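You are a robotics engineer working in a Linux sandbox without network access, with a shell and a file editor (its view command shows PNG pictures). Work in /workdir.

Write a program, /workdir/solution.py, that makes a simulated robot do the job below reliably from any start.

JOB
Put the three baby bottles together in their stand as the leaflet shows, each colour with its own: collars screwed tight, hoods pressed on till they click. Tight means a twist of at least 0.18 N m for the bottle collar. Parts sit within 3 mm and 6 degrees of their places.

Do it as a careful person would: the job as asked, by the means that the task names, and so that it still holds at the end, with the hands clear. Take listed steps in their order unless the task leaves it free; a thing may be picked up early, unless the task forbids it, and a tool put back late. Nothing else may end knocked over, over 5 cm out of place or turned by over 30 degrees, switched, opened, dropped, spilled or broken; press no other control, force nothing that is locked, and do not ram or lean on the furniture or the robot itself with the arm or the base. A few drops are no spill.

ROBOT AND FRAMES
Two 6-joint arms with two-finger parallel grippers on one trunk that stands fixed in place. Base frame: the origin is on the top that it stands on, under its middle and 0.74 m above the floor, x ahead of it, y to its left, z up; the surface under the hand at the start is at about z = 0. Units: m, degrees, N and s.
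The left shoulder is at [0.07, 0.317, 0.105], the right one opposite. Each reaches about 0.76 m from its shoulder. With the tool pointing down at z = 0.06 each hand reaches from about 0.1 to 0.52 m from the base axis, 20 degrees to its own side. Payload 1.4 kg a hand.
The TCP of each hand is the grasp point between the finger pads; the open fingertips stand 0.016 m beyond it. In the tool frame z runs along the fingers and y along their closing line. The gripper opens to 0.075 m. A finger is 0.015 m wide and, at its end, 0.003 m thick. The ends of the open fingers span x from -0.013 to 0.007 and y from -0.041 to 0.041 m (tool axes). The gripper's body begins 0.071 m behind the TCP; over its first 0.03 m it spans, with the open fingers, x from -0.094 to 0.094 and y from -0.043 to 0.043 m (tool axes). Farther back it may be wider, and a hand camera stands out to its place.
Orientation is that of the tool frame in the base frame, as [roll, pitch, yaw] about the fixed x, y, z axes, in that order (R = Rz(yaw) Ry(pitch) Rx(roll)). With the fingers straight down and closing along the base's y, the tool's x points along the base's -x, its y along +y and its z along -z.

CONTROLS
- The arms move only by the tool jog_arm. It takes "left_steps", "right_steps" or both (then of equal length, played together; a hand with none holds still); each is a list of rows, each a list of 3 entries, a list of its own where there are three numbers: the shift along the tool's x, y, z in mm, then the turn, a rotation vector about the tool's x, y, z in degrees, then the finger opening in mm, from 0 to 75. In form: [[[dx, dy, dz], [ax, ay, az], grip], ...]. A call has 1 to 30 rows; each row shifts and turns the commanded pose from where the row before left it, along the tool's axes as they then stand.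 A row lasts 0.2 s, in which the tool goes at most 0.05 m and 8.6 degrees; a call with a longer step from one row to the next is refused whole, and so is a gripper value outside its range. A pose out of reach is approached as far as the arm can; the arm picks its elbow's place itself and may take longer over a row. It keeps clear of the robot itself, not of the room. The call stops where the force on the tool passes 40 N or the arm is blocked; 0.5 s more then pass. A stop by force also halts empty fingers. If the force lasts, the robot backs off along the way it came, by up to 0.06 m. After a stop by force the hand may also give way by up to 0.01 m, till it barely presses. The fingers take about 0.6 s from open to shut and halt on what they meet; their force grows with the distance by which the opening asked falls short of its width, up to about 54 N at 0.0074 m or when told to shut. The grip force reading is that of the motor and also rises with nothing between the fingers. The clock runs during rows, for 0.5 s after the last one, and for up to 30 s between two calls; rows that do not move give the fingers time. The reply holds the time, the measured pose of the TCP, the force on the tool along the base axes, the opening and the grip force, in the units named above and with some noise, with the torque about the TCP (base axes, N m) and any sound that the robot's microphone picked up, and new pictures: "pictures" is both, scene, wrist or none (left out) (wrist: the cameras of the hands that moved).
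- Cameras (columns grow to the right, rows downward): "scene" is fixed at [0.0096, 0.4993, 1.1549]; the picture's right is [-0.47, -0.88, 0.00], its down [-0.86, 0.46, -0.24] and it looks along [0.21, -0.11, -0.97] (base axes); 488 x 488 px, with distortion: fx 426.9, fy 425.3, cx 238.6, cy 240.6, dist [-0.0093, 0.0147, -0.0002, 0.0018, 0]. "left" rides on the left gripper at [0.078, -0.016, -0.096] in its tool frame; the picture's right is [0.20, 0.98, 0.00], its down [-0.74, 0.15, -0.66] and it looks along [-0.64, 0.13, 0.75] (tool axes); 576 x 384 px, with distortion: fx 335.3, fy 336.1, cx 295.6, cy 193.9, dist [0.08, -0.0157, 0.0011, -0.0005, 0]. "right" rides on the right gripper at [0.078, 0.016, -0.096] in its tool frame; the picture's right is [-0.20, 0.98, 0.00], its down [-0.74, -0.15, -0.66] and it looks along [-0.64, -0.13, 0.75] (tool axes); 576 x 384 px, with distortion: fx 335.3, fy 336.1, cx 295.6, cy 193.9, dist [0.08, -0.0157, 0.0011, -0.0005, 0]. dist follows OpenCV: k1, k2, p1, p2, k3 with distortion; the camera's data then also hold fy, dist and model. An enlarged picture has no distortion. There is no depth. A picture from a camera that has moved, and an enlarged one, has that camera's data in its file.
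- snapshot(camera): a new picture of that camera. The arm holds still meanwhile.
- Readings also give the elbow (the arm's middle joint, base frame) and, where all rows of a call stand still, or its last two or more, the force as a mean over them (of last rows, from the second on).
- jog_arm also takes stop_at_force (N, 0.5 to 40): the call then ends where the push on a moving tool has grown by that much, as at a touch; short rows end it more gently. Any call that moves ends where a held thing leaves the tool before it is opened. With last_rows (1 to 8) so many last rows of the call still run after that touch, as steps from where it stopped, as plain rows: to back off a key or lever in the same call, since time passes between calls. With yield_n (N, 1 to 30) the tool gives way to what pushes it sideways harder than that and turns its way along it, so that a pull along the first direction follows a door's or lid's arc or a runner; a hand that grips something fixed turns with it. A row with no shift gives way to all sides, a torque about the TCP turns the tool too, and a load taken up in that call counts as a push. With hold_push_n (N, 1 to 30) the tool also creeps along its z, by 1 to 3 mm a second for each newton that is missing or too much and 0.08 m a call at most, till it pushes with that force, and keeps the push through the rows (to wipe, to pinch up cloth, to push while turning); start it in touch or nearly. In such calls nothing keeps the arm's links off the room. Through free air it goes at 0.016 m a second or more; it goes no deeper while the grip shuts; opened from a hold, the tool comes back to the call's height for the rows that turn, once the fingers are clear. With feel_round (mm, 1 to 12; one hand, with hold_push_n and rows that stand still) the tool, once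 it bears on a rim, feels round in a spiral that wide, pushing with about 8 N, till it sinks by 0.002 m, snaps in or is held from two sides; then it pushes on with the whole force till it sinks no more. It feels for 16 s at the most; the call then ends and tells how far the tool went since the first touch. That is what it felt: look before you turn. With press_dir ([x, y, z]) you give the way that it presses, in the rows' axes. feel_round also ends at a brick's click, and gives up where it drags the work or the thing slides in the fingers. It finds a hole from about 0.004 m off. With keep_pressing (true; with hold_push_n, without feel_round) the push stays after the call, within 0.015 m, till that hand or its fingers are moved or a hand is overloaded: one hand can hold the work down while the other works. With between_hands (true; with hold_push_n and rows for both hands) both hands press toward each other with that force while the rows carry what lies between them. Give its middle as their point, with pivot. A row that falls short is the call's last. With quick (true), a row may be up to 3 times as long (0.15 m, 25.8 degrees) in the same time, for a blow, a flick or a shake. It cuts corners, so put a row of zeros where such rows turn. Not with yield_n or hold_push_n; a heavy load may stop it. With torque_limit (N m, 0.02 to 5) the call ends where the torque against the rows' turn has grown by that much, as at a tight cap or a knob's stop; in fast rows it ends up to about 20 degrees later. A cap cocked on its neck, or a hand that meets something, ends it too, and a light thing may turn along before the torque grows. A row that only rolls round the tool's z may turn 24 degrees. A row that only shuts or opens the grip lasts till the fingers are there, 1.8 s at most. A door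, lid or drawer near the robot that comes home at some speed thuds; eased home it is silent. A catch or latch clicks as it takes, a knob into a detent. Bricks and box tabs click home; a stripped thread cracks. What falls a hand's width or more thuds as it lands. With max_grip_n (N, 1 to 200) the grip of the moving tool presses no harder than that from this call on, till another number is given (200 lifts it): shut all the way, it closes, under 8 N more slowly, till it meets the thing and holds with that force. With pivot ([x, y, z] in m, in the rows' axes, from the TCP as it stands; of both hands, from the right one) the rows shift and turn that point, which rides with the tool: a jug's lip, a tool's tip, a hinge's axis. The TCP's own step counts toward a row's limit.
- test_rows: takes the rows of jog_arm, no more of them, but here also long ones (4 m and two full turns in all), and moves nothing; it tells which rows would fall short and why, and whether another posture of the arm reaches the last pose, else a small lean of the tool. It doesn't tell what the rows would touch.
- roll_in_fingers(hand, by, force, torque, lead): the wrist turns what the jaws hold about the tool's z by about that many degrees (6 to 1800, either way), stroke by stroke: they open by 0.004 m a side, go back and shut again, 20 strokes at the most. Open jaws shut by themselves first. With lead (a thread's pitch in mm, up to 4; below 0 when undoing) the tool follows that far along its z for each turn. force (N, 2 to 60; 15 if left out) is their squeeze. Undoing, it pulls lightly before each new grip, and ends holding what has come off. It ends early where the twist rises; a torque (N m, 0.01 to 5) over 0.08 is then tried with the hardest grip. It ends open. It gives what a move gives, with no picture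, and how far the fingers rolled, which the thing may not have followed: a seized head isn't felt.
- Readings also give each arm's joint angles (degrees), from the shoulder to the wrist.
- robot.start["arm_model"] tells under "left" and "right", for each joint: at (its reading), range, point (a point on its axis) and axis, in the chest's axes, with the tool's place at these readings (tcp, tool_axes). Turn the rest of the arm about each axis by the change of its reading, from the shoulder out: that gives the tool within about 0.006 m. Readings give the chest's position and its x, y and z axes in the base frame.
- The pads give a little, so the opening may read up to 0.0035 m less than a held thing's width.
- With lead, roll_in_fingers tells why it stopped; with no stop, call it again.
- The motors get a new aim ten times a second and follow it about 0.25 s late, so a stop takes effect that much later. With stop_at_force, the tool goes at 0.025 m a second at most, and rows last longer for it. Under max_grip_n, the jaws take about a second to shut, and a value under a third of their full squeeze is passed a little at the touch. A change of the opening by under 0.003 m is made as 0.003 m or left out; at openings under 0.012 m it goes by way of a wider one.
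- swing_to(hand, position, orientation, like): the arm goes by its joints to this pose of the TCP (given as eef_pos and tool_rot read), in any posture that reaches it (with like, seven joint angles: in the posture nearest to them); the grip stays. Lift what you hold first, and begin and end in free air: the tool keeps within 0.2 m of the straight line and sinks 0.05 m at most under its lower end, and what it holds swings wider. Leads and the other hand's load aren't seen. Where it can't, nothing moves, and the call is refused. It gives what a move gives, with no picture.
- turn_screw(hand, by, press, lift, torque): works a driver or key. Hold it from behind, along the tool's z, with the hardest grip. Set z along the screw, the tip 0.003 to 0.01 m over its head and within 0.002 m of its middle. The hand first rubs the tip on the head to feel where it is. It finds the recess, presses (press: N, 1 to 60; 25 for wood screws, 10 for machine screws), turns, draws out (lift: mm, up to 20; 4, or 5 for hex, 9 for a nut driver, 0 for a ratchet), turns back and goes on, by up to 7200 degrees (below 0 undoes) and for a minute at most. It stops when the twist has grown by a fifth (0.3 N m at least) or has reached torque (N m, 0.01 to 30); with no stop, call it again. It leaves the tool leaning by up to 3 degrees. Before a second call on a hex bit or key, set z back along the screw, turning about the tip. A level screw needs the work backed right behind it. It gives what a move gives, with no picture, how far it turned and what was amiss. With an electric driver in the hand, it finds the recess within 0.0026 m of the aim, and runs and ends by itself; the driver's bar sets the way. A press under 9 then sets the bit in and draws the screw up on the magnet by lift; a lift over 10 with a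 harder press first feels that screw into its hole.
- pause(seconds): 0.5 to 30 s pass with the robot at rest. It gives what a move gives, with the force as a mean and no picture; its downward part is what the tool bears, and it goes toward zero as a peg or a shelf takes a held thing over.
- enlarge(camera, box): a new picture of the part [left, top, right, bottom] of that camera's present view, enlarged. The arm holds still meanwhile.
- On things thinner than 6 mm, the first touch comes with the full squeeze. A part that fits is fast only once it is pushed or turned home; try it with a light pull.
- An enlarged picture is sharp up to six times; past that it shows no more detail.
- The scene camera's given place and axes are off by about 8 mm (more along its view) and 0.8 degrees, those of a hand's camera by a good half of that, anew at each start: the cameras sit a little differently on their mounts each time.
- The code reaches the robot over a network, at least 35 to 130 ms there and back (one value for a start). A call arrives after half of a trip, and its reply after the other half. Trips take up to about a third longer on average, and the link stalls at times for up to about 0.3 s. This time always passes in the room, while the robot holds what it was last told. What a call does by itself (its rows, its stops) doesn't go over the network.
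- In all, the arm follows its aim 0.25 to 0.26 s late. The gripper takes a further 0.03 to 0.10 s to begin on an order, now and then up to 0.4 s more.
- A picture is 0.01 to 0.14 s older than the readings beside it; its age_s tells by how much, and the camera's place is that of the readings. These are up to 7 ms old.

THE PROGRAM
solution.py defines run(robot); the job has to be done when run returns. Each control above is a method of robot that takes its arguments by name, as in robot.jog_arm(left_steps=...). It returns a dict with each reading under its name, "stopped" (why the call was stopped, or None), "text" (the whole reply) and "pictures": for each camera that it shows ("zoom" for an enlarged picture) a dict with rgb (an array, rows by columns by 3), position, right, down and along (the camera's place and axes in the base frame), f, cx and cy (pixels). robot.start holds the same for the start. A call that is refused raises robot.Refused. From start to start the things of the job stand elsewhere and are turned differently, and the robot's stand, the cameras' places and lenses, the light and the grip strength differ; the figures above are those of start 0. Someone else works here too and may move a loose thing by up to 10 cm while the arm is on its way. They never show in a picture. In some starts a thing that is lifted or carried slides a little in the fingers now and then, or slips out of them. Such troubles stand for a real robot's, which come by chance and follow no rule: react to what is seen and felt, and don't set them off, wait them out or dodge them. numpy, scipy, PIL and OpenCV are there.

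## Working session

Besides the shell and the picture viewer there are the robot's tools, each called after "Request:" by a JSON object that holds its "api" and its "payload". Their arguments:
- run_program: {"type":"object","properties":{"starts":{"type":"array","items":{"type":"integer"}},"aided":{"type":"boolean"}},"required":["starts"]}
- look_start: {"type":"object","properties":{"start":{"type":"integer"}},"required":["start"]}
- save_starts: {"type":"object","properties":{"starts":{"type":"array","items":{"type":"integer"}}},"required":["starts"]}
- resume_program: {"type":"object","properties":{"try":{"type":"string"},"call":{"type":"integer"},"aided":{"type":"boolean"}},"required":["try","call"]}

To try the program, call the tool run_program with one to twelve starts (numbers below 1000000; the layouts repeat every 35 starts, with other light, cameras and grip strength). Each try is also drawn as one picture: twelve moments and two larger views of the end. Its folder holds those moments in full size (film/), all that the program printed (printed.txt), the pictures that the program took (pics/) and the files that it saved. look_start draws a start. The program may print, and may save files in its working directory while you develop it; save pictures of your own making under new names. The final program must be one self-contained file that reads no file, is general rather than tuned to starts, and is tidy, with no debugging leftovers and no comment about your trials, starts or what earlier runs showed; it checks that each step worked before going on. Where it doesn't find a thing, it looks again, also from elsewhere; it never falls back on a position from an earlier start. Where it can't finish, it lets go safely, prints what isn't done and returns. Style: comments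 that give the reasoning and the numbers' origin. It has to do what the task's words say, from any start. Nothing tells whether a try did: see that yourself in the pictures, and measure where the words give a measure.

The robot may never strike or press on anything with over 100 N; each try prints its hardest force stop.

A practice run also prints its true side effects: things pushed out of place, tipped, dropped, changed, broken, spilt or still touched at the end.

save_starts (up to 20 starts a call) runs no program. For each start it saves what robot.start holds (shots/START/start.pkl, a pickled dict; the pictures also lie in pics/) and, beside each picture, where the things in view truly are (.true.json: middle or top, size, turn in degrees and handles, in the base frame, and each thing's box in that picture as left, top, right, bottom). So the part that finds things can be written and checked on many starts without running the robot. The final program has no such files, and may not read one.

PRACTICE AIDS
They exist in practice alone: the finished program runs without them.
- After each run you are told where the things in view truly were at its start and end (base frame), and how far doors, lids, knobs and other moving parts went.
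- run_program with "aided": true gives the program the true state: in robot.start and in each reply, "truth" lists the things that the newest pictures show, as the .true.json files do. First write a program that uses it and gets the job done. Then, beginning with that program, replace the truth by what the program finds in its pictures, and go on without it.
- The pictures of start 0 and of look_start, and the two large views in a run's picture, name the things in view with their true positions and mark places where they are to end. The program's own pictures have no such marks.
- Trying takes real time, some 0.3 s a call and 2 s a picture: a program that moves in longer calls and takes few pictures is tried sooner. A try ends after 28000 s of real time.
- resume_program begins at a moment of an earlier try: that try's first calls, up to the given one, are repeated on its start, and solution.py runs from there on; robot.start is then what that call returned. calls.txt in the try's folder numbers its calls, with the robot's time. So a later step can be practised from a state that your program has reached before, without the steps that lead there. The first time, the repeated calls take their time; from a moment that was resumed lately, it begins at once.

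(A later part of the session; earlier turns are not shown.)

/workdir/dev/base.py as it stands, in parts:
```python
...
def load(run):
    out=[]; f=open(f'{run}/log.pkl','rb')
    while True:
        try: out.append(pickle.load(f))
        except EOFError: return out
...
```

```bash
cd /workdir; cat src/20_sight.py
```

```text
# ------------------------------------------------------------------------------ pictures
# Colours are told by their tint, log(R/G) and log(B/G), taken against that of the wooden top, so
# that neither the light nor a camera's cast matters. Of the tint's two parts, `cold` runs from
# pink to green and `deep` from blue over grey and wood to yellow.

GRIPPER_ROW = 335                                   # from this row on the hand sees its own body


def tint(rgb):
    light = np.log(rgb + 4)
    return light[..., [0, 2]] - light[..., 1:2]


def blur(image, width):
    return cv2.GaussianBlur(image.astype(np.float32), (0, 0), width)


def sample(image, at):
    at = at.astype(np.float32)
    return cv2.remap(image, at[..., 0], at[..., 1], cv2.INTER_LINEAR, borderMode=cv2.BORDER_REPLICATE)


def wood_tint(views):
    """The commonest of the brownish tints."""
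    pixels = np.concatenate([blur(view.rgb, 1.5)[::3, ::3].reshape(-1, 3) for view in views])
    counts, reds, blues = np.histogram2d(*tint(pixels[pixels[:, 1] > 50]).T, 120, [[0, .6], [-.8, -.2]])
    i, j = np.unravel_index(blur(counts, 4).argmax(), counts.shape)
    return np.float32([reds[i] + .0025, blues[j] + .0025])


def undistorted(picture):
    """The picture as a plain pinhole camera would take it, and which of its pixels are real."""
    lens = np.array([[picture["f"], 0, picture["cx"]], [0, picture["fy"], picture["cy"]], [0, 0, 1]])
    plain = lens.copy()
    plain[1, 1] = picture["f"]
    maps = cv2.initUndistortRectifyMap(lens, np.array(picture["dist"], float), None, plain,
                                       picture["rgb"].shape[1::-1], cv2.CV_32FC1)
    real = cv2.remap(np.ones(maps[0].shape, np.uint8), *maps, cv2.INTER_NEAREST)
    real[GRIPPER_ROW:] = 0
    return (cv2.remap(picture["rgb"], *maps, cv2.INTER_CUBIC, borderMode=cv2.BORDER_REPLICATE),
            cv2.erode(real, np.ones((7, 7)), borderValue=0))


class View:
    """A hand camera's picture, with the arm's readings at that moment."""

    def __init__(self, arm, picture):
        self.arm, self.motors, self.slack, self.opening = arm, arm.motors, arm.slack.copy(), arm.opening
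        self.f, self.centre = picture["f"], np.array([picture["cx"], picture["cy"]])
        self.rgb, self.real = undistorted(picture)

    def developed(self):
        """A copy that also tells how much each pixel looks like each of the parts' colours."""
        view = copy(self)
        view.develop()
        return view

    def develop(self):
        self.image = blur(self.rgb, .7)
        red, blue = np.moveaxis(tint(self.image) - self.arm.wood, -1, 0)
        self.cold, self.deep = cold, deep = -.87 * red - .48 * blue, .48 * red - .87 * blue
        self.fingers = self.finger_mask()
        lit = ramp(self.image.max(2), 18, 35)
        # A teat is only 0.04 colder than the wood and the boards, so their level is taken locally.
        smooth, level = blur(cold, 1.3), np.zeros((96, 144), np.float32)
        small, usable = smooth[::4, ::4], ((self.image[..., 1] > 50) & ~self.fingers)[::4, ::4]
        for band in (.03, .02, .018, .018):
            plain = usable & (abs(small - level) < band)
            level = blur(small * plain, 6) / (blur(plain, 6) + 1e-3)
        above = smooth - cv2.resize(level, cold.shape[::-1])
        self.likeness = {name: (lit * like).astype(np.float32) for name, like in {
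            "green": ramp(cold - .6 * np.maximum(deep, 0), .1, .45) * ramp(deep, -.6, -.45),
            "pink": ramp(-cold, .08, .32),
            "yellow": ramp(deep, .2, .6) * ramp(cold, .03, .15),
            "blue": ramp(-deep, .38, .58) * ramp(cold, 0, .05) * ramp(-cold, -.45, -.3),
            "beige": ramp(above, .008, .03) * ramp(-above, -.14, -.09) * ramp(deep, -.24, -.14)
            * ramp(-deep, -.4, -.28)}.items()}

    def finger_mask(self):
        place, axes = self.arm.camera()
        mask = np.zeros_like(self.real)
        for flip in ([1, 1, 1], [1, -1, 1]):
            for piece in FINGER_PIECES:
                corners = self.pixel(((piece.points + [0, self.opening / 2, 0]) * flip - place) @ axes)
                cv2.fillConvexPoly(mask, cv2.convexHull(corners.round().astype(np.int32)), 1)
        return cv2.dilate(mask, np.ones((7, 7))) >= self.real

    def pose(self, faults=None):
        """The camera's true place and axes, for one set of faults or a stack of them."""
        arm = self.arm
        faults = arm.faults if faults is None else faults
        p, R = forward(arm.foot(faults), self.motors + joint_error(self.motors, self.slack, faults))
        place, axes = arm.camera(faults)
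        return p + apply(R, place), R @ axes

    def pixel(self, points):
        return points[..., :2] / np.maximum(points[..., 2:], .01) * self.f + self.centre

    def ray(self, pixels):
        return np.concatenate([(pixels - self.centre) / self.f, np.ones(pixels.shape[:-1] + (1,))], -1)

    def covers(self, pixels):
        return sample(self.real, pixels[None])[0] > 0

    def hidden(self, points):
        place, axes = self.arm.camera()
        return behind_fingers(place, points @ axes.T + place, self.opening)


# ------------------------------------------------------------------------------ fitting a part to a picture
# Here things are given in the camera's frame. A part's edges are of three sorts: its RIM against
# the background, a CREASE between two of its faces, and a printed LINE.

RIM, CREASE, LINE = range(3)
GOOD = .5                                           # share of edges that must match; true fits get 0.7 to 1
Edges = namedtuple("Edges", "points pixels normals lengths sorts share")
Sighting = namedtuple("Sighting", "thing covariance score share")


def cast(thing, rays, outlines=OUTLINE):
    """Depth at which each ray meets the part's skin from outside (inf if not), and which piece of it."""
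    inward = np.linalg.inv(thing.axes())
    (ox, oy, oz), (dx, dy, dz) = -inward @ thing.place, inward @ rays.T
    outline = np.array(outlines[thing.kind])[..., None] / 1000
    (r0, h0), (r1, h1) = outline[:-1].swapaxes(0, 1), outline[1:].swapaxes(0, 1)
    h1 = np.where(h0 == h1, h0 + 1e-5, h1)          # a flat face is a very blunt cone
    slope = (r1 - r0) / (h1 - h0)
    apex = r0 + slope * (oz - h0)
    a, b = dx * dx + dy * dy - (slope * dz) ** 2, ox * dx + oy * dy - apex * slope * dz
    with np.errstate(all="ignore"):
        t = (-b - np.sign(h1 - h0) * np.sqrt(b * b - a * (ox * ox + oy * oy - apex * apex))) / a
        h = oz + t * dz
        t = np.where(((h - h0) * (h - h1) <= 0) & (t > 0), t, np.inf)
    return t.min(0), t.argmin(0)


def edges_of(view, thing, others):
    """Points on the edges that the part shows, past the fingers and the other things."""
    axes = thing.axes()
    eye, outline = np.linalg.solve(axes, -thing.place), np.array(OUTLINE[thing.kind]) / 1000
    printed = np.array(PRINTED.get(thing.kind, [])).reshape(-1, 2) / 1000
    points, strokes = [], []                        # each point stands for a short stroke of its edge
    for r, h in [*np.unique(outline[outline[:, 0] > 0], axis=0), *printed]:
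        count = int(r / .0005) + 6
        x, y = np.cos(np.arange(count) * 2 * np.pi / count), np.sin(np.arange(count) * 2 * np.pi / count)
        if thing.kind == "bottle":                  # its far side is too pale through the plastic
            x, y = np.array([x, y])[:, x * eye[0] + y * eye[1] > r]
        points.append(np.c_[r * x, r * y, h + 0 * x])
        strokes.append(np.c_[-y, x, 0 * x] * 2 * np.pi * r / count)
    sorts = np.concatenate([np.full(len(p), LINE if i >= len(points) - len(printed) else RIM) for i, p in enumerate(points)])
    for (r0, h0), (r1, h1) in zip(outline, outline[1:]):
        grazing = (r0 + (r1 - r0) / (h1 - h0 + 1e-9) * (eye[2] - h0)) / (np.hypot(*eye[:2]) + 1e-9)
        count = int(np.hypot(r1 - r0, h1 - h0) / .0025) + 1
        for side in (1, -1) if abs(grazing) < 1 else ():
            out = about(2, np.arctan2(eye[1], eye[0]) + side * np.arccos(grazing))[:, 0]
            stroke = ((r1 - r0) * out + (h1 - h0) * UP) / count
            points.append(r0 * out + h0 * UP + (np.arange(count)[:, None] + .5) * stroke)
            strokes.append(np.tile(stroke, (count, 1)))
    points, strokes = thing.place + np.concatenate(points) @ axes.T, np.concatenate(strokes) @ axes.T
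    sorts = np.r_[sorts, np.full(len(points) - len(sorts), RIM)]
    if not len(points):
        return Edges(*[np.zeros(0)] * 5, 0)
    pixels = view.pixel(points)
    along = view.pixel(points + strokes / 2) - view.pixel(points - strokes / 2)
    lengths, normals, depth = norm(along, axis=1), unit(along[:, ::-1] * [1, -1]), points[:, 2]

    # A ray just on either side of each point tells what sort of edge it lies on, if any.
    aside = normals * np.maximum(.3, .00012 * view.f / depth)[:, None]
    reach, piece = (x.reshape(2, -1) for x in cast(thing, view.ray(np.r_[pixels - aside, pixels + aside])))
    hit, faces = np.isfinite(reach), unit(np.diff(outline, axis=0))
    normals[hit[1] & ~hit[0]] *= -1
    front = reach.min(0) > depth - .004
    rim = (hit[0] != hit[1]) & front & (sorts == RIM)
    crease = hit.all(0) & front & (reach.min(0) < depth + .004) & (sorts == RIM)
    crease &= ((faces[piece[0]] * faces[piece[1]]).sum(1) < .8) | (reach.max(0) > depth + .01)
    sorts[crease] = CREASE
    whole = lengths[rim].sum() + 1e-9
    if thing.kind == "bottle":                      # end on, hardly anything of it shows
        whole /= max(ramp(np.hypot(*unit(eye - MIDDLE["bottle"] * UP)[:2]), .2, .5), .01)
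    keep = (rim | crease | (sorts == LINE) & ~hit.any(0)) & view.covers(pixels) & (depth > .02)
    keep[keep] = ~view.hidden(points[keep])
    for other in others:
        if keep.any() and angle_between(unit(other.middle()), unit(thing.middle())) < (
                .075 / norm(other.middle()) + .065 / norm(thing.middle())):
            at = np.nonzero(keep)[0]
            beyond = cast(other, view.ray(pixels[at] + 3 * normals[at]))[0]
            keep[at] = cast(other, view.ray(pixels[at] - 2 * normals[at]), COVER)[0] > depth[at] - .002
            if other.colour == thing.colour:
                sorts[at[np.isfinite(beyond) & (sorts[at] == RIM)]] = CREASE
    return Edges(points[keep], pixels[keep], normals[keep], lengths[keep], sorts[keep], lengths[rim & keep].sum() / whole)


def edge_evidence(view, edges, colour, span, faint):
    """Along each edge point's normal: where the picture has edges, and how well they suit."""
    steps = np.arange(-span - 3, span + 3.1, .5)
    across, sorts = edges.normals[:, None, ::-1] * [1, -1], edges.sorts[:, None]
    at = edges.pixels[:, None] + steps[:, None] * edges.normals[:, None]

    def profile(image):
        return (sample(image, at - 1.5 * across) + sample(image, at) + sample(image, at + 1.5 * across)) / 3

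    rgb, like = profile(view.image), profile(view.likeness[colour])
    change = norm(rgb[:, 7:-5] - rgb[:, 5:-7], axis=2)
    contrast = change / (rgb[:, 6:-6].mean(2) + 25)
    inside, outside = like[:, 1:-11], like[:, 11:-1]
    # A teat's edge against wood has a third of the contrast of the coloured parts' edges.
    sharp = np.minimum(contrast / (.06 if colour == "beige" else .18), 1) * .8 + .2 * np.minimum(2 * contrast, 1)
    suits = np.where(sorts == RIM, np.maximum(inside - outside, np.maximum(.1 * inside, .45 * faint)) * sharp,
                     .6 * np.maximum(np.minimum(inside, outside), .6 * faint) * np.minimum(contrast / .2, 1))
    if (sorts == LINE).any():
        ink = profile(.6 * view.deep + .4 * view.cold if colour == "yellow" else view.cold) * (-1 if colour == "pink" else 1)
        ridge = ink[:, 6:-6] - np.maximum(ink[:, 1:-11], ink[:, 11:-1])
        suits, change = np.where(sorts == LINE, .8 * ramp(ridge, .01, .08), suits), np.where(sorts == LINE, ink[:, 6:-6], change)
    before, here, after = change[:, :-2], change[:, 1:-1], change[:, 2:]
    between = .25 * np.clip((before - after) / np.minimum(before - 2 * here + after, -1e-9), -1, 1)
    return steps[7:-7] + between, suits[:, 1:-1] * ((here >= after) & (here > before))


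def edge_rates(view, edges, thing):
    """How far each edge point moves along its normal per change of the thing's state."""
    points, normals = edges.points, edges.normals
    pull = np.c_[normals, -(normals * points[:, :2]).sum(1) / points[:, 2]] * view.f / points[:, 2:]
    return np.c_[pull, np.cross(np.cross(points - thing.place, pull), thing.axis)]


def best_shift(view, edges, colour, reach, faint):
    """The shift in the picture that puts the most of the part's colour just inside its rim."""
    rim = np.nonzero(edges.sorts == RIM)[0][::2]
    step = max(1.5, reach / 12)
    grid = np.stack(np.meshgrid(*2 * [np.arange(-12, 13) * step]), -1).reshape(-1, 1, 2)
    grid = grid[norm(grid[:, 0], axis=1) <= reach]

    def sides(image, wide):
        return [sample(image, edges.pixels[rim] + grid + way * wide * edges.normals[rim]) for way in (-1, 1)]

    gain = sum(np.subtract(*sides(view.likeness[colour], wide)) for wide in (1 + step / 2, 2 + 1.5 * step))
    if faint:
        inside, outside = sides(view.image, .5 + step / 2)
        gain += 2 * ramp(norm(inside - outside, axis=2) / (inside.mean(2) + 25), .03, .15)
    return grid[np.argmax(gain @ edges.lengths[rim] * (1 - .3 * (norm(grid[:, 0], axis=1) / reach) ** 2)), 0]


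def fit(view, guess, covariance, others=(), faint=False):
    """Draw a guess with this covariance onto the picture's edges. None if too little of it shows.
    For a part whose tint is `faint`, any edge counts for something."""
    thing = guess.carried(np.zeros(3), np.eye(3))
    scale = view.f / max(thing.middle()[2], .03)
    belief = np.linalg.inv(4 * covariance + guess.spread(.003, rad(4)))
    for stage, span in enumerate((0, 7, 5, 3.5, 2.5)):
        edges = edges_of(view, thing, others)
        if (edges.sorts == RIM).sum() < 8:
            return None
        rates = edge_rates(view, edges, thing)
        if stage == 0:
            doubt = np.sqrt(np.einsum("ij,jk,ik->i", rates, covariance, rates)[edges.sorts == RIM].mean())
            thing.place += np.r_[best_shift(view, edges, thing.colour, np.clip(3 * doubt, 4, 50), faint) / scale, 0]
            continue
        span *= max(1, scale / 1800)
        offsets, suits = edge_evidence(view, edges, thing.colour, round(span), faint)
        change = np.zeros(6)
        # Each point is drawn to the edges near it, and "near" narrows from round to round.
        for near in span * np.array([.6, .4, .3, .22]):
            off = offsets - (rates @ change)[:, None]
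            pulls = suits * np.exp(-.5 * (off / near) ** 2)
            total = pulls.sum(1) + .15
            weights = np.minimum(edges.lengths, 4) / 12 / total / near ** 2      # one independent value in 12 px
            information = rates.T @ (rates * (weights * pulls.sum(1))[:, None]) + belief
            change = np.linalg.solve(information, rates.T @ (weights * (pulls * offsets).sum(1))
                                     + belief @ (guess.state() - thing.state()))
        thing.nudge(change)
    matched = (np.minimum(2 * suits, 1) * (abs(off) < 1 + .0003 * scale)).max(1)
    counts = edges.lengths * np.array([1, .15, .3])[edges.sorts]
    # The outlines and the lens are good to about 0.2 mm across the view and 0.6 % along it;
    # the width of squeezed rubber tells little of its distance.
    floor = thing.spread(.0002 + .25 / scale, rad(.8))
    floor[:3, :3] += np.outer(thing.middle(), thing.middle()) * (.006 + .03 * thing.dent.any()) ** 2
    floor[3:, 3:] += np.outer(thing.axis, thing.axis)
    return Sighting(thing, np.linalg.inv(information) + floor, matched @ counts / counts.sum(), edges.share)


def silhouette(view, thing, step=2):
    """A grid of pixels round the part, and which of them it covers."""
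    middle = thing.middle()
    reach = {"vent": .068, "teat": .033}.get(thing.kind, .042) * view.f * norm(middle) / middle[2] ** 2
    ticks = np.arange(-reach, reach, max(step, reach / 22))
    grid = view.pixel(middle) + np.stack(np.meshgrid(ticks, ticks), -1)
    return grid, np.isfinite(cast(thing, view.ray(grid.reshape(-1, 2)))[0]).reshape(grid.shape[:2])


def resting_axes(kind, dropped):
    """The ways in which a part may lie about: upright, with one side up on a board's edge, or on
    its side. A vent then rests on flange and tip, a teat on flange and nipple."""
    ways = [(0, 1)] + [(18, 6)] * (kind in ("teat", "collar", "hood"))
    if kind in ("bottle", "vent") or dropped and kind != "ring":
        ways.append(({"vent": 78, "teat": 113}.get(kind, 90), 16))
    if dropped and kind in ("vent", "collar", "hood"):
        ways.append((180, 1))
    return [about(2, 2 * np.pi * i / count) @ about(1, rad(tilt)) @ UP for tilt, count in ways for i in range(count)]


def overlap(view, thing, patch, centre=None):
    """Common share of a patch and a part's silhouette; given the patch's centre, the part is
    first moved onto it."""
    grid, covered = silhouette(view, thing)
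    size, area = covered.sum() * (grid[0, 1, 0] - grid[0, 0, 0]) ** 2, patch.sum()
    if not .35 * size < area < 2.5 * size:
        return 0
    if centre is not None:
        shift = centre - grid[covered].mean(0)
        grid, thing.place = grid + shift, thing.place + np.r_[shift * thing.middle()[2] / view.f, 0]
    common = sample(patch, grid)[covered].mean() * size
    return common / (size + area - common)


def discover(view, known, wanted, dropped):
    """Sightings of parts in the coloured patches that the known things do not account for."""
    p, R = view.pose()
    found = []
    for colour in sorted({colour for colour, _ in wanted}):
        like = blur(view.likeness[colour], 1) * ~view.fingers
        for thing in known:
            if thing.colour == colour:
                grid, covered = silhouette(view, thing)
                for x, y in grid[covered]:
                    cv2.circle(like, (round(x), round(y)), int(grid[0, 1, 0] - grid[0, 0, 0]) + 3, 0, -1)
        # Streaks in the wood are as pale as a teat, but narrow.
        patches = cv2.morphologyEx(np.uint8(like > .5), cv2.MORPH_OPEN, np.ones((7, 7) if colour == "beige" else (2, 2)))
        count, labels, boxes, centres = cv2.connectedComponentsWithStats(patches)
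        for label in range(1, count):
            ray = R @ view.ray(centres[label])
            spot = p - ray * p[2] / min(ray[2], -1e-3)
            if boxes[label, cv2.CC_STAT_AREA] < 150 or norm(spot - p) > .6 or not -.1 < spot[0] < .8:
                continue
            patch, sightings = np.float32(labels == label), []
            for kind in KINDS[colour]:
                guesses = []
                for axis in resting_axes(kind, (colour, kind) in dropped):
                    thing = Thing(kind, colour, np.zeros(3), axis)
                    thing.place[2] = BOARD / 2 - thing.lowest()[2]
                    thing.place += p + ray * (thing.middle()[2] - p[2]) / ray[2] - thing.middle()
                    thing = thing.within(p, R)
                    guesses.append((overlap(view, thing, patch, centres[label]) + .1 * (axis[2] > .99), thing))
                for common, thing in sorted(guesses, key=lambda guess: -guess[0])[:4]:
                    sighting = common > .35 and fit(view, thing, thing.spread(np.array([.003, .003, .012]), rad(8)), known)
                    if sighting and sighting.share > .6:
                        sightings.append((sighting.score * np.sqrt(overlap(view, sighting.thing, patch)), sighting))
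            merit, sighting = max(sightings, key=lambda pair: pair[0], default=(0, None))
            if merit > GOOD and (colour, sighting.thing.kind) in wanted:
                found.append(sighting)
    return found


def mount_misfit(views):
    """The fingers are the one dark thing that stays put in all of an arm's pictures. Returns a
    function of the faults: how far (px) their modelled outline lies from that dark patch's."""
    view = views[0]
    grey = np.percentile([v.rgb.mean(2) for v in views], 70, axis=0).astype(np.float32)
    low, high = cv2.erode(grey, np.ones((7, 7))), cv2.dilate(grey, np.ones((7, 7)))
    dark = np.uint8(np.where(high > 1.7 * low, 2 * grey < low + high, grey < .55 * np.median(grey[:100])))
    dark = cv2.morphologyEx(dark, cv2.MORPH_CLOSE, np.ones((5, 5)))
    outside = blur(cv2.distanceTransform(1 - dark, cv2.DIST_L2, 0) - cv2.distanceTransform(dark, cv2.DIST_L2, 0), 1)
    z = np.r_[16, 16, np.arange(14, -40, -4)]
    x0, x1, y0, y1 = (np.interp(-z, -FINGER[:, 0], FINGER[:, i]) for i in (1, 2, 3, 4))
    ridges = np.r_[np.c_[x0, y0, z], np.c_[x1, y1, z]] / 1000 + [0, view.opening / 2, 0]
    ridges = np.r_[ridges, ridges * [1, -1, 1]]

    def misfit(faults):
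        place, axes = view.arm.camera(faults)
        pixels = view.pixel((ridges - place) @ axes)
        return map_coordinates(outside, pixels.T[::-1], order=1, mode="nearest") * ramp(GRIPPER_ROW - pixels[:, 1], 0, 20)

    return misfit
```

```bash
cd /workdir; cat dev/wrap.py; cat dev/tr.sh; ls runs | tail -20; cat src/40_plan.py
```

```text
"dev wrapper: logs calls, sightings and truth comparisons"
import os,sys,time,traceback,pickle,builtins
import numpy as np
from base import Log
HALF=dict(bottle=.055,vent=.0415,teat=.0185,collar=.0135,hood=.0235,ring=.0115)
def plain(t): return (t.kind,t.colour,t.place.copy(),t.axis.copy(),t.dent.copy())
def instrument(S,r,out,looks):
    np.set_printoptions(precision=2,suppress=True,linewidth=220)
    import cv2; cv2.setNumThreads(1)
    G={}
    def w(*a): out.write(f'[{r.n} {r.last["time_s"]:.0f}s] '+' '.join(map(str,a))+'\n'); out.flush()
    def pr(*a):
        w(*a)
        if str(a[0]).startswith(('trouble','given','not done')):
            G['troubles']=G.get('troubles',0)+1
            if G['troubles']<4 and str(a[0]).startswith('trouble'): builtins.print(r.n,str(a[0])[9:90])
    S.print=pr
    def truth(t):
        p=t.carried(*t.holder.pose()) if t.holder else t; c=p.at(HALF[t.kind])
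        o=[x for x in r.last.get('truth',[]) if x['name'].split()[-1]==t.kind]
        if not o: return ''
        x=min(o,key=lambda x:S.norm(x['centre']-c)); e=(c-x['centre'])*1000
        return f' e({e[0]:.1f},{e[1]:.1f},{e[2]:.1f}) t{S.deg(np.arccos(p.axis[2])):.0f}/{x.get("tilt",0)}' if S.norm(e)<60 else ''
    fit=S.fit; track=S.World.track; study=S.World.study
    def fit_(view,guess,cov,others=(),*a):
        s=fit(view,guess,cov,others,*a); G.setdefault('fits',[]).append((guess,s,others)); G.setdefault('covs',[]).append(cov); return s
    def track_(self,view,thing):
        G['fits']=[]; G['covs']=[]; s=track(self,view,thing); G['seen'].append((thing,s,*G['fits'][0])); g,f,o=G['fits'][0]
        G['rec'].append(dict(guess=plain(g),cov=G['covs'][0],fit=f and plain(f.thing),score=f and f.score,share=f and f.share,others=[plain(x) for x in o],res=s,held=bool(thing.holder),seated=thing.seated)); return s
    def study_(self,view,*a):
        G['seen']=[]; G['rec']=[]; before=list(self.things); shown=study(self,view,*a); f=sys._getframe(1); names=[]
        while f and len(names)<4 and f.f_code.co_name not in('assemble','run'): names.append(f.f_code.co_name); f=f.f_back
        w('  look',view.arm.side[0],view.n if view.n!=r.n else '','<'.join([x for x in names[1:] if x not in('g','add_part')][:2]),' '.join(f'{t.colour[0]}{t.kind[0]}{"*"*bool(t.holder)}{s.score*100:.0f}/{s.share*10:.0f}{"" if sc else "!" if sc==0 else "?"}'+(truth(t) if (t.holder or t is G.get("part") or t is G.get("top")) and t in self.things else '') for t,sc,g,s,o in G['seen'] if s and s.share>.25),
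          *[f'+{t}{t.middle()}' for t in self.things if t not in before],*[f'-{t}' for t in before if t not in self.things])
        a=view.arm; pickle.dump(dict(n=view.n,side=a.side,faults=a.faults,mount=a.mount,wood=a.wood,motors=view.motors,slack=view.slack,opening=view.opening,rec=G['rec'],where=names[1:],things=[(plain(t),t.holder and t.holder.side,t.seated,t.credit) for t in self.things]),looks); looks.flush()
        return shown
    vi=S.View.__init__
    def vi_(self,*a): vi(self,*a); self.n=r.n
    S.View.__init__=vi_
    play=S.Arm.play
    def play_(self,aims,*a,**k):
        aims=list(aims); rec=dict(side=self.side,n=r.n+1,aim0=self.aim.copy(),m0=self.motors.copy(),aims=np.array(aims),k=k,by=sys._getframe(1).f_code.co_name,rest=k.get('rest',2))
        x=play(self,aims,*a,**k); rec.update(aim1=self.aim.copy(),m1=self.motors.copy(),ok=x,F=self.reading('ft_force')); pickle.dump(rec,plays); plays.flush(); return x
    S.Arm.play=play_; plays=open(os.path.dirname(os.path.abspath(looks.name))+'/plays.pkl','wb')
    S.fit=fit_; S.World.track=track_; S.World.study=study_
    def trace(name,fn):
        f=getattr(S.Job,name)
        def g(self,*a,**k):
            t=time.process_time(); G['job']=self; fn(self,a,None); x=f(self,*a,**k); fn(self,a,(x,time.process_time()-t)); return x
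        setattr(S.Job,name,g)
    def cg(s,a,x):
        G['part']=a[0]; G['top']=a[1][-1]
        if x: (arm,grip,R),t=x; w('grip',a[0],a[0].middle(),'axis',a[0].axis,arm.side,'lean',round(S.lean_of(grip)),'h',round(1000*S.height_of(grip)),'q',S.deg(S.inverse(arm.foot(),*S.tool_for(grip,a[0].place,a[0].axis,R))).round(),f'{t:.1f}s')
    trace('choose_grip',cg)
    trace('put',lambda s,a,x: x or w('put',a[0].load,'lean',round(S.lean_of(a[0].load)),'open',a[0].opening,'q',S.deg(S.inverse(a[0].foot(),*S.tool_for(a[0].load,S.seat_of(a[1],a[0].load.kind),S.UP,a[2]))).round()))
    trace('set_down',lambda s,a,x: x or w('set_down',a[0].load))
    def lg(s,a,x):
        if not x: p,R=a[0].pose(); l=a[0].load; w('let_go off',(p+R@l.place-a[1])*1000,'F',a[0].reading('ft_force'),(a[0].reply['stopped'] or '')[:50])
    trace('let_go',lg)
    def st(s,a,x):
        G['part']=a[0]
        if x: base=S.base_of(a[1],a[0].kind); w('sits',x[0],(a[0].middle()-base.at(S.HANDLING[a[0].kind].seat+S.MIDDLE[a[0].kind]))*1000,'tilt',round(S.deg(np.arccos(a[0].axis[2])),1))
    trace('sits',st)
    def cs(s,a,x):
        G['part']=a[0][-1]
        if x: w('stroke',x[0][0].side,round(S.lean_of(x[0][1])),S.deg(x[0][2]))
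    trace('choose_stroke',cs)
    trace('survey',lambda s,a,x: x and w('survey',f'{x[1]:.0f}s cpu','leaflet',np.array(s.leaflet),'pegs',np.array(s.pegs).ravel(),'missing',s.world.missing(),len(s.world.things)))
    trace('survey',lambda s,a,x: x and pickle.dump(dict(means=[np.float16(s.table.mean(i)) for i in range(3)],leaflet=s.leaflet,pegs=s.pegs,things=[plain(t) for t in s.world.things]),open('table.pkl','wb')))
    return G
def run(S,robot):
    r=Log(robot); t0=time.time(); out=open('trace.txt','w'); G=instrument(S,r,out,open('looks.pkl','wb'))
    try: S.run(r)
    except Exception: traceback.print_exc(file=out); traceback.print_exc(limit=-3,file=sys.stdout)
    j=G.get('job'); print('END',{c:len(s)-1 for c,s in j.stacks.items()},len(j.fast),'troubles',G.get('troubles',0),'calls',r.n,'robot',round(r.last['time_s']),'wall',round(time.time()-t0),'cpu',round(time.process_time()))
#!/bin/bash
# tr.sh RUN [from to [width]] : without a range, only the non-look lines
f=$(ls -d /workdir/runs/*$1 | tail -1)/trace.txt
if [ -z "$2" ]; then grep -v "  look\| placed$" $f | cut -c1-150 | sed 's/ [0-9]*s\] /] /'; else awk -v a=$2 -v b=$3 '{n=substr($1,2)+0} n>=a && n<=b' $f | sed 's/ [0-9]*s\] */] /; s/look //' | cut -c1-${4:-150}; fi
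st_h.pkl
st_i.pkl
st_j.pkl
st_k.pkl
st_l.pkl
st_m.pkl
st_n.pkl
st_o0.pkl
st_o1.pkl
st_o2.pkl
st_o3.pkl
st_p0.pkl
st_p1.pkl
st_p2.pkl
st_p3.pkl
st_q.pkl
st_r.pkl
st_s.pkl
st_t.pkl
st_u.pkl


# ------------------------------------------------------------------------------ keeping clear
# The hand is a heap of balls in tool axes, the things in the room are cylinders.

LINK = .045                                         # half the thickness of the arm's links


def link_balls(foot, q):
    """Points along the upper arm, forearm and wrist."""
    points = chain(foot, q)[0]
    along = np.array([.25, .5, .75, 1])[:, None]
    balls = [points[..., i, None, :] * (1 - along) + points[..., i + 1, None, :] * along for i in (1, 2)]
    return np.concatenate(balls + [points[..., 4:5, :]], -2)


class Room:
    """What an arm has to keep clear of: things, rods (end, end, radius), the leaflet (x of its foot,
    least and most y), the wall on the right (its y) and everything below the floor."""

    def __init__(self, things, rods, leaflet, wall, floor):
        rows = [(*t.at((low + high) / 2000), *t.axis, r / 1000, (high - low) / 2000)
                for t in things for r, low, high in BULK[t.kind]]
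        rows += [(*(a + b) / 2, *unit(b - a), r, norm(b - a) / 2) for a, b, r in rods]
        self.solids, self.leaflet, self.wall, self.floor = np.array(rows), leaflet, wall, floor

    def gap(self, points, radii, most=.035):
        """The least free space (up to `most`) round each set of balls in a stack; not the floor's."""
        x_foot, y_low, y_high = self.leaflet
        x, y, z = np.moveaxis(points, -1, 0)
        # The leaflet leans back by 30 degrees and is 0.27 m high; the back wall is 0.17 m behind its foot.
        gaps = np.maximum(np.maximum((x_foot - x) * .87 + z * .5, z - .28), np.maximum(y_low - y, y - y_high))
        gaps = np.minimum(gaps, np.minimum(x_foot + .15 - x, y - self.wall))
        gaps = np.minimum(gaps - radii, most).reshape(-1)
        flat, radii = points.reshape(-1, 3), np.broadcast_to(radii, x.shape).reshape(-1)
        reach = np.hypot(self.solids[:, 6], self.solids[:, 7]) + most
        near = ((self.solids[:, :3] > flat.min(0) - LINK - reach[:, None])
                & (self.solids[:, :3] < flat.max(0) + LINK + reach[:, None])).all(1)
        solids, reach = self.solids[near], reach[near]
        apart = (flat * flat).sum(1)[:, None] - 2 * flat @ solids[:, :3].T + (solids[:, :3] ** 2).sum(1)
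        i, j = np.nonzero(apart < (reach + radii[:, None]) ** 2)
        v, solid = flat[i] - solids[j, :3], solids[j]
        h = (v * solid[:, 3:6]).sum(1)
        out, over = np.sqrt(np.maximum(apart[i, j] - h * h, 0)) - solid[:, 6], abs(h) - solid[:, 7]
        d = np.minimum(np.maximum(out, over), 0) + np.hypot(np.maximum(out, 0), np.maximum(over, 0))
        np.minimum.at(gaps, i, d - radii[i])
        return gaps.reshape(x.shape).min(-1)

    def gap_at(self, foot, q, balls):
        """Free space round arm and hand in each of these postures, also to the floor and the arm itself."""
        if len(q) > 200:
            return np.r_[self.gap_at(foot, q[:200], balls), self.gap_at(foot, q[200:], balls)]
        p, R = forward(foot, q)
        hand, links = p[:, None] + balls[:, :3] @ R.swapaxes(1, 2), link_balls(foot, q)
        own = np.hypot(norm(hand[..., :2] - foot[:2], axis=-1), np.maximum(hand[..., 2] - .095, 0) * 2) - .075
        for k in range(3):
            own = np.minimum(own, norm(hand - links[:, k, None], axis=-1) - .05)
        # The fingertips have to come down to the table; `ease` sees to it that they stay above.
        low = hand[..., 2] + .02 * (norm(balls[:, :3], axis=1) < .06)
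        gaps = np.minimum(np.minimum(own, low - self.floor) - balls[:, 3], links[:, 2:, 2:].min(1) - LINK - self.floor)
        return np.minimum(gaps.min(1), self.gap(np.concatenate([hand, links], 1), np.r_[balls[:, 3], [LINK] * 9]))


def steps_between(q0, q1, shift, angle):
    """Postures on the joints' straight way, no farther apart than a shift and a turn of the tool."""
    fine = np.linspace(0, 1, 25)
    p, R = forward(0, q0 + fine[:, None] * (q1 - q0))
    cost = np.maximum(norm(np.diff(p, axis=0), axis=1) / shift,
                      norm(turn_of(R[:-1].swapaxes(1, 2) @ R[1:]), axis=1) / angle)
    cost = np.r_[0, np.cumsum(np.maximum(cost, abs(q1 - q0).max() / 24 / (1.5 * angle)) + 1e-9)]
    t = np.interp(np.linspace(0, cost[-1], int(cost[-1]) + 2), cost, fine)
    return q0 + t[1:, None] * (q1 - q0)


def route(arm, q1, room, margin=.025):
    """Corners of a way with `margin` of free space; near its ends, with what the ends have."""
    q0, foot, balls = arm.posture(), arm.foot(), arm.balls()
    ends = room.gap_at(foot, np.array([q0, q1]), balls)
    tips = forward(foot, np.array([q0, q1]))[0]

    def clear(a, b):
        q = steps_between(a, b, .015, .1)
        away = norm(forward(foot, q)[0][:, None] - tips, axis=-1)
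        needed = np.minimum((ends - .002 + .2 * away).min(1), margin)
        return all((room.gap_at(foot, q[i::3], balls) >= needed[i::3]).all() for i in range(min(3, len(q))))

    if clear(q0, q1):
        return [q1]
    # Corners are drawn round the straight way, with the arm raised more often than not.
    corners = q0 + CHANCE.uniform(-.1, 1.1, (600, 1)) * (q1 - q0)
    corners += CHANCE.uniform(.1, 1, (600, 1)) * CHANCE.normal([0, -.3, -.2, -.1, 0, 0], [.3, .4, .4, .4, .25, .25], (600, 6))
    corners = corners[arm.leeway(corners) > .05]
    corners = corners[room.gap_at(foot, corners, balls) > margin]
    corners = corners[np.argsort(norm(corners - q0, axis=1) + norm(corners - q1, axis=1))][:150]
    firsts, seconds = [], []
    for q in corners:
        out, back = clear(q0, q), clear(q, q1)
        if out and back:
            return [q, q1]
        for a, b in [(q, b) for b in seconds[:3] if out] + [(a, q) for a in firsts[:3] if back]:
            if clear(a, b):
                return [a, b, q1]
        firsts += [q] * int(out)
        seconds += [q] * int(back)
    raise Trouble(f"no free way for the {arm.side} arm")
```

```bash
cd /workdir; cat dev/base.py; cat dev/cl.py; ls -d runs/0* | tail -12
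```

```text
import numpy as np, pickle, time, cv2
from scipy.spatial.transform import Rotation as Rot
rad=np.radians; deg=np.degrees
L1,L2,BEND,D4,R0,Z0=.264,.25226,rad(13.76),.074,.02,.105
TCP=np.array([.044,0,.1663])
BASE={'left':np.array([.06,.3,0]),'right':np.array([.06,-.3,0])}
LO={'right':rad([-148,-88,2,-88,-88,-118]),'left':rad([-173,-88,2,-88,-88,-118])}
HI={'right':rad([173,118,175,88,88,118]),'left':rad([148,118,175,88,88,118])}
def canon(side,j):
    q=np.array([j[0],j[1],j[3],j[4],j[5]-90,j[6]],float)
    if side=='left': q*= [-1,1,1,1,-1,-1]
    return rad(q)
def rx(a): c,s=np.cos(a),np.sin(a); return np.array([[1,0,0],[0,c,-s],[0,s,c]])
def ry(a): c,s=np.cos(a),np.sin(a); return np.array([[c,0,s],[0,1,0],[-s,0,c]])
def rz(a): c,s=np.cos(a),np.sin(a); return np.array([[c,-s,0],[s,c,0],[0,0,1]])
def fk(side,q):
    a=q[1];b=q[1]+q[2]-BEND;th=q[1]+q[2]+q[3]
    r=R0+L1*np.sin(a)+L2*np.sin(b)+D4*np.sin(th); z=Z0+L1*np.cos(a)+L2*np.cos(b)+D4*np.cos(th)
    R=rz(q[0])@ry(th)@rx(q[4])@rz(q[5])
    return BASE[side]+[r*np.cos(q[0]),r*np.sin(q[0]),z]+R@TCP,R
def ik(side,p,R):
    W=p-R@TCP-BASE[side]; f=np.arctan2(W[1],W[0]); M=rz(-f)@R
    q5=-np.arcsin(np.clip(M[1,2],-1,1)); th=np.arctan2(M[0,2],M[2,2])%(2*np.pi); q6=np.arctan2(M[1,0],M[1,1])
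    r=np.hypot(W[0],W[1])-R0-D4*np.sin(th); z=W[2]-Z0-D4*np.cos(th)
    c=(r*r+z*z-L1*L1-L2*L2)/(2*L1*L2)
    if abs(c)>1: return None
    e=np.arccos(c); q2=np.arctan2(r,z)-np.arctan2(L2*np.sin(e),L1+L2*c)
    q=np.array([f,q2,e+BEND,th-q2-e-BEND,q5,q6])
    if (q<LO[side]).any() or (q>HI[side]).any(): return None
    return q
def tool(az,tilt,roll=0):
    "tool leaning outward along azimuth az by tilt from straight down (deg)"
    return rz(rad(az))@ry(np.pi-rad(tilt))@rz(rad(roll))
def rv(R): return Rot.from_matrix(R).as_rotvec()
def ex(v): return Rot.from_rotvec(v).as_matrix()
class Log:
    def __init__(s,robot): s.robot=robot; s.start=robot.start; s.Refused=robot.Refused; s.n=0; s.f=open('log.pkl','wb'); s.put('start',{},robot.start); s.last=dict(robot.start)
    def put(s,name,k,r):
        d={a:b for a,b in r.items() if a!='pictures'}
        d['pictures']={c:{a:(b if a!='rgb' else cv2.imencode('.png',b)[1]) for a,b in p.items()} for c,p in (r.get('pictures') or {}).items()}
        pickle.dump((s.n,name,k,d),s.f); s.f.flush()
    def __getattr__(s,name):
        def f(**k):
            s.n+=1; r=getattr(s.robot,name)(**k); s.put(name,k,r); s.last.update(r); return r
        return f
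def load(run):
    out=[]; f=open(f'{run}/log.pkl','rb')
    while True:
        try: out.append(pickle.load(f))
        except EOFError: return out
class Arm:
    def __init__(s,robot,side): s.r=robot; s.side=side; s.grip=75; s.sync()
    def pose(s): return np.array(s.r.last[s.side+'_eef_pos']),Rot.from_euler('xyz',s.r.last[s.side+'_tool_rot'],degrees=True).as_matrix()
    def q(s): return canon(s.side,s.r.last[s.side+'_joint angles'])
    def sync(s): s.p,s.R=s.pose()
    def play(s,poses,still=0,**k):
        rows=[]
        for p,R in poses:
            rows.append([(1000*s.R.T@(p-s.p)).tolist(),deg(rv(s.R.T@R)).tolist(),s.grip]); s.p,s.R=p,R
        rows+=[[[0,0,0],[0,0,0],s.grip]]*still
        for i in range(0,len(rows),30):
            r=s.r.jog_arm(**{s.side+'_steps':rows[i:i+30]},**k)
            if r['stopped']: print('STOP',r['stopped']); s.sync(); break
        return r
    def line(s,p,R=None,step=.03,ang=7,**k):
        R=s.R if R is None else R; p=np.array(p,float); w=rv(s.R.T@R)
        n=int(max(np.linalg.norm(p-s.p)/step,deg(np.linalg.norm(w))/ang))+1
        return s.play([(s.p+(p-s.p)*t,s.R@ex(w*t)) for t in np.arange(1,n+1)/n],**k)
    def joints(s,q,**k):
        q0=ik(s.side,s.p,s.R)
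        if q0 is None: q0=s.q()
        n=1
        while True:
            P=[fk(s.side,q0+(q-q0)*t) for t in np.arange(n+1)/n]
            if all(np.linalg.norm(a[0]-b[0])<.04 and deg(np.linalg.norm(rv(a[1].T@b[1])))<7.5 for a,b in zip(P,P[1:])): break
            n+=1
        return s.play(P[1:],**k)
    def err(s):
        p,R=s.pose(); return (1000*(p-s.p)).round(1),deg(rv(R@s.R.T)).round(2)
CAM={'left':(np.array([.078,-.016,-.096]),np.array([[0.203, 0.979, 0.0], [-0.738, 0.153, -0.657], [-0.644, 0.133, 0.754]]).T),
     'right':(np.array([.078,.016,-.096]),np.array([[-0.203, 0.979, 0.0], [-0.738, -0.153, -0.657], [-0.644, -0.133, 0.754]]).T)}
def proj(pic,X):
    v=(np.atleast_2d(X)-pic['position'])@np.array([pic['right'],pic['down'],pic['along']]).T
    x=v[:,:2]/v[:,2:]
    if 'dist' in pic:
        r2=(x*x).sum(1,keepdims=True); x=x*(1+pic['dist'][0]*r2+pic['dist'][1]*r2*r2)
    return x*pic['f']+[pic['cx'],pic['cy']]

def getpic(d,c=None):
    p=dict(d['pictures'][c] if c else list(d['pictures'].values())[0]); p['rgb']=cv2.imdecode(p['rgb'],1); return p
"calls of a run: cl.py RUN from to"
import sys; sys.path.insert(0,'/workdir/dev')
from lk import *
run=find(sys.argv[1]); L=load(run); K=looks(run); a,b=map(int,sys.argv[2:4]); want=sys.argv[4] if len(sys.argv)>4 else None
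np.set_printoptions(precision=1)
for n,name,k,d in L[a:b+1]:
    if name!='jog_arm':
        if want: print(n,name,[(np.array(t['centre'])*1000,t['tilt']) for t in d.get('truth',[]) if want in t['name']])
        continue
    s='left' if 'left_steps' in k else 'right'; rows=k[s+'_steps']; f=K[max(x for x in K if x<=n and K[x]['side']==s)]
    arm=FA(); arm.side=s; arm.reply=d; arm.heard=''; arm.reading=lambda x:Arm.reading(arm,x); Arm.read(arm,d); arm.faults=f['faults']
    p,R=forward(arm.foot(),arm.motors+joint_error(arm.motors,f['slack'],arm.faults))
    print(n,s[0],len(rows),'d',np.sum([r[0] for r in rows],0),'g%.0f'%rows[-1][2],*[f'{x[:4]}={v}' for x,v in k.items() if 'steps' not in x],'p',p*1000,'o%.1f'%(1000*arm.opening),'F',arm.reading('ft_force').round(),(d['stopped'] or '')[:70].replace('stopped in row','').replace(' hand',''),d.get('heard') or '')
runs/018_start2
runs/019_start1
runs/019_start2
runs/019_start3
runs/019_start5
runs/020_start1
runs/021_start5
runs/022_start1
runs/022_start12
runs/022_start2
runs/022_start5
runs/023_start2
```

```bash
cd /workdir; cat > /tmp/g.py <<'E'
import sys; sys.path.insert(0,'/workdir/dev')
from base import *
import glob
for run in sorted(glob.glob('runs/022*')):
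    L=load(run); print(run)
    out=[]; prev=None
    for n,name,k,d in L:
        if name!='jog_arm': continue
        s='left' if 'left_steps' in k else 'right'; g=k[s+'_steps'][-1][2]
        o,f=1000*d[s+'_opening'],d[s+'_gripper_force']
        if abs(g-9.5)<.01: out.append(f'{o:.1f}/{f:.0f}')
        elif out and out[-1]!='|': out.append('|')
    t=' '.join(out).split('|')
    for x in t:
        x=x.split(); 
        if x: print('  teat',' '.join(x[:5]),'...',' '.join(x[-2:]),'min',min(x[2:] or x,key=lambda a:float(a.split('/')[1])))
    E=np.array([(k[s+'_steps'][-1][2]-1000*d[s+'_opening'],d[s+'_gripper_force']) for n,name,k,d in L if name=='jog_arm' for s in ['left' if 'left_steps' in k else 'right'] if k[s+'_steps'][-1][2]>15])
    print('  open: diff pct',np.percentile(E[:,0],[0,1,10,50,90,99,100]).round(2),'force',np.percentile(E[:,1],[0,50,90,99,100]))
E
python3 /tmp/g.py; dev/tr.sh 022_start5 350 405 170
```

```text
runs/022_start1
  teat 10.2/7 10.2/6 10.2/6 10.2/5 10.2/5 ... 10.2/6 11.2/11 min 10.2/5
  teat 10.5/6 10.5/6 10.5/6 10.5/5 10.2/6 ... 10.2/6 10.2/6 min 10.5/5
  teat 9.9/6 9.9/6 9.9/5 9.9/6 9.9/5 ... 9.9/6 11.6/14 min 9.9/5
  open: diff pct [-0.6 -0.5 -0.3 -0.1  0.2  0.7  0.7] force [0.  0.1 0.1 0.2 0.3]
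runs/022_start12
  teat 10.1/6 10.0/5 10.0/6 10.0/5 10.0/5 ... 10.0/5 10.0/6 min 10.0/5
  teat 10.2/7 9.9/6 9.9/6 9.9/6 9.9/6 ... 9.9/6 10.6/10 min 9.9/5
  teat 10.4/6 10.1/5 10.1/5 10.1/5 10.1/5 ... 10.1/4 10.1/4 min 10.1/4
  open: diff pct [-0.5  -0.5  -0.21  0.    0.5   0.5   0.5 ] force [0.  0.1 0.1 0.2 0.2]
runs/022_start2
  teat 7.3/43 9.7/6 9.7/7 ... 9.7/6 9.7/7 min 9.7/7
  teat 7.6/30 10.0/6 ... 7.6/30 10.0/6 min 10.0/6
  teat 10.3/5 10.3/5 10.3/5 10.3/5 10.3/5 ... 10.3/5 10.8/7 min 10.3/4
  teat 10.3/7 10.0/5 10.0/5 10.0/5 10.0/5 ... 10.0/5 11.1/12 min 10.0/5
  open: diff pct [-0.8 -0.8 -0.3 -0.1  0.4  0.5  0.5] force [0.  0.1 0.1 0.2 0.3]
runs/022_start5
  teat 9.9/8 9.9/8 9.9/8 9.9/8 9.9/8 ... 9.9/8 9.9/8 min 9.9/7
  teat 10.4/7 10.2/7 10.0/7 10.0/6 10.0/7 ... 10.0/7 10.0/7 min 10.0/6
  teat 9.9/8 9.9/8 9.9/8 9.9/8 9.9/8 ... 9.9/8 9.9/8 min 9.9/8
  open: diff pct [-0.5 -0.5 -0.1  0.   0.3  0.4  0.5] force [0.  0.1 0.1 0.2 0.2]
[351] l  inspect<find bv71/10
[351] grip blue vent [0.56 0.25 0.01] axis [0.98 0.07 0.19] left lean 100 h 75 q [ -6.  48.  62.  50.  -4. -10.] 1.0s
[353] l  check<pick bv95/3 e(-1.6,0.6,-1.2) t79/78
[356] trouble: the hand met something on its way to the blue vent
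[360] l  inspect<find bv95/10 e(-1.6,0.5,-1.1) t79/78
[360] grip blue vent [0.56 0.25 0.01] axis [0.98 0.07 0.19] left lean 110 h 75 q [ -7.  38.  82.  30.  -6. -10.] 0.9s
[362] l  check<pick 
[365] l  check<pick bv68/8 e(-1.4,0.5,-1.4) t79/78
[371] l  watch<pick bv*89/7 e(-0.4,-0.7,-0.4) t78/78
[371] set_down blue vent
[373] l  watch<set_down bv*91/7 e(-1.7,-1.2,1.9) t77/78 pr88/5 yh87/10 gh91/10 gc77/4
[377] let_go off [0. 0. 0.] F [-0.7  2.   1.3] 
[380] l  set_down pr86/6 ph91/8 yh86/8 gc87/3 bv87/4 e(-3.4,0.8,2.3) t78/78
[383] r  inspect<find bv86/9 e(-2.5,0.7,2.2) t78/78 bt88/10 bt90/10
[383] grip blue vent [ 0.21 -0.15  0.02] axis [ 0.36 -0.91  0.21] right lean 45 h 75 q [  7.  -1. 142.  48. -32.  72.] 0.2s
[385] r  check<pick bv88/10 e(-2.6,0.6,2.1) t78/78
[388] trouble: the hand met something on its way to the blue vent
[392] r  inspect<find bv10/10! e(-19.6,-10.4,2.1) t78/78 bt96/7 bt92/10 +blue vent[ 0.24 -0.13  0.01]
[394] r  inspect<find bv11/10! bv80/8 bt88/10 bt93/7 bt84/10 pb82/3 -blue vent
[396] r  inspect<find bv83/10 bt89/10 bt93/10
[396] grip blue vent [ 0.24 -0.13  0.02] axis [ 0.67 -0.71  0.2 ] right lean -70 h 75 q [ 45. -21. 147.  35.  -9. -92.] 0.2s
[399] r  check<pick bv81/10 e(-2.3,0.7,2.1) t79/78 bt85/10 bt85/10
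[403] r  check<pick bv44/10! e(-2.2,0.7,2.1) t79/78 bt85/10 bt87/10
[403] trouble: the blue vent is no longer where it was
```

```bash
cd /workdir; python3 dev/cl.py 022_start5 351 359 vent | cut -c1-200; python3 dev/cl.py 022_start5 383 404 | cut -c1-200; python3 dev/lk.py 022_start5 353 385 392 403 -n 2
```

```text
351 snapshot [(array([ 346., -236.,   91.]), 0), (array([545., 248.,  12.]), 78), (array([ 416., -289.,   91.]), 0)]
352 l 15 d [-104.2   68.    99.2] g54 p [577.8 256.4  98.5] o54.1 F [ 1. -0.  1.]  
353 snapshot [(array([ 346., -236.,   91.]), 0), (array([545., 248.,  12.]), 78), (array([ 416., -289.,   91.]), 0)]
354 l 4 d [15.2 -7.8 24.9] g54 p [575.4 248.7  67.1] o54.1 F [6. 0. 1.]  
355 l 2 d [-5.   1.  -0.6] g54 p [579.2 250.4  69.3] o54.1 F [2. 0. 0.]  
356 l 6 d [18.2 -0.2 37.4] g54 stop=12 p [578.2 249.3  32.7] o54.1 F [ 1. -0.  1.]  
357 l 3 d [-11.6   6.3  -4.8] g54 p [589.4 255.1  43.8] o54.1 F [-6.  0. -2.]  
358 l 6 d [-29.5   0.2 -49.5] g54 p [593.6 254.1 100. ] o54.1 F [-6.  2. -2.]  
359 l 16 d [-17.4  43.3 -80.5] g75 p [581.6 261.4 179.7] o75.0 F [ 5. -1.  2.]  
384 r 12 d [-11.1 -70.1  55.5] g54 p [ 216.9 -157.9   99.8] o54.1 F [-2.  1. -0.]  
386 r 4 d [-22.9  -0.   26.9] g54 p [ 218.4 -160.5   68.5] o54.1 F [-1. -1.  1.]  
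387 r 6 d [-16.4  -1.7  34.4] g54 stop=12 p [ 233.2 -156.5   40.8] o53.6 F [-6. -1.  6.]  5 (right): the force on the tool changed by as muc 
388 r 4 d [-8.6 -8.6 12.7] g54 stop=12 p [ 234.3 -156.9   41.1] o53.6 F [-7. -0.  6.]  3 (right): the force on the tool changed by as muc 
389 r 3 d [-0.1 17.8  0.2] g54 p [ 239.6 -152.7   40.4] o53.7 F [-2.  0.  2.]  
390 r 6 d [ 25.   -0.7 -43.8] g54 p [ 240.8 -156.    86.7] o54.1 F [ 1.  1. -1.]  
391 r 11 d [ 99.2 108.3 -58.4] g75 p [252.9 -30.1 190.5] o75.0 F [ 1. -0.  0.]  
393 r 14 d [  96.7 -101.5  -23.4] g75 p [ 145.  -128.   162.6] o75.0 F [0. 0. 1.]  
395 r 19 d [-81.7  78.5  -8.7] g75 p [253.  -92.1 176.6] o75.0 F [-1.  0.  1.]  
397 r 30 d [  60.6 -160.3   51.7] g54 p [ 231.  -160.3   90.6] o54.1 F [ 2. -0.  1.]  
398 r 2 d [0. 0. 0.] g54 p [ 231.9 -160.3   90.9] o54.1 F [0. 0. 0.]  
400 r 4 d [ 1.7 -0.2 29.4] g54 p [ 239.5 -154.5   62.5] o54.1 F [-1.  1.  1.]  
401 r 2 d [-0.8  1.4 -4.2] g54 p [ 238.6 -152.8   65.8] o54.1 F [ 1. -1. -2.]  
402 r 6 d [ 5.  -4.7 42.7] g54 stop=12 p [ 249.3 -142.    28.3] o54.1 F [-2. -0.  4.]  6 (right): the force on the tool changed by as muc 
404 r 3 d [ 3.6 -2.8  1.2] g54 p [ 249.6 -142.4   28.2] o53.9 F [-3. -2. 10.]  
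```

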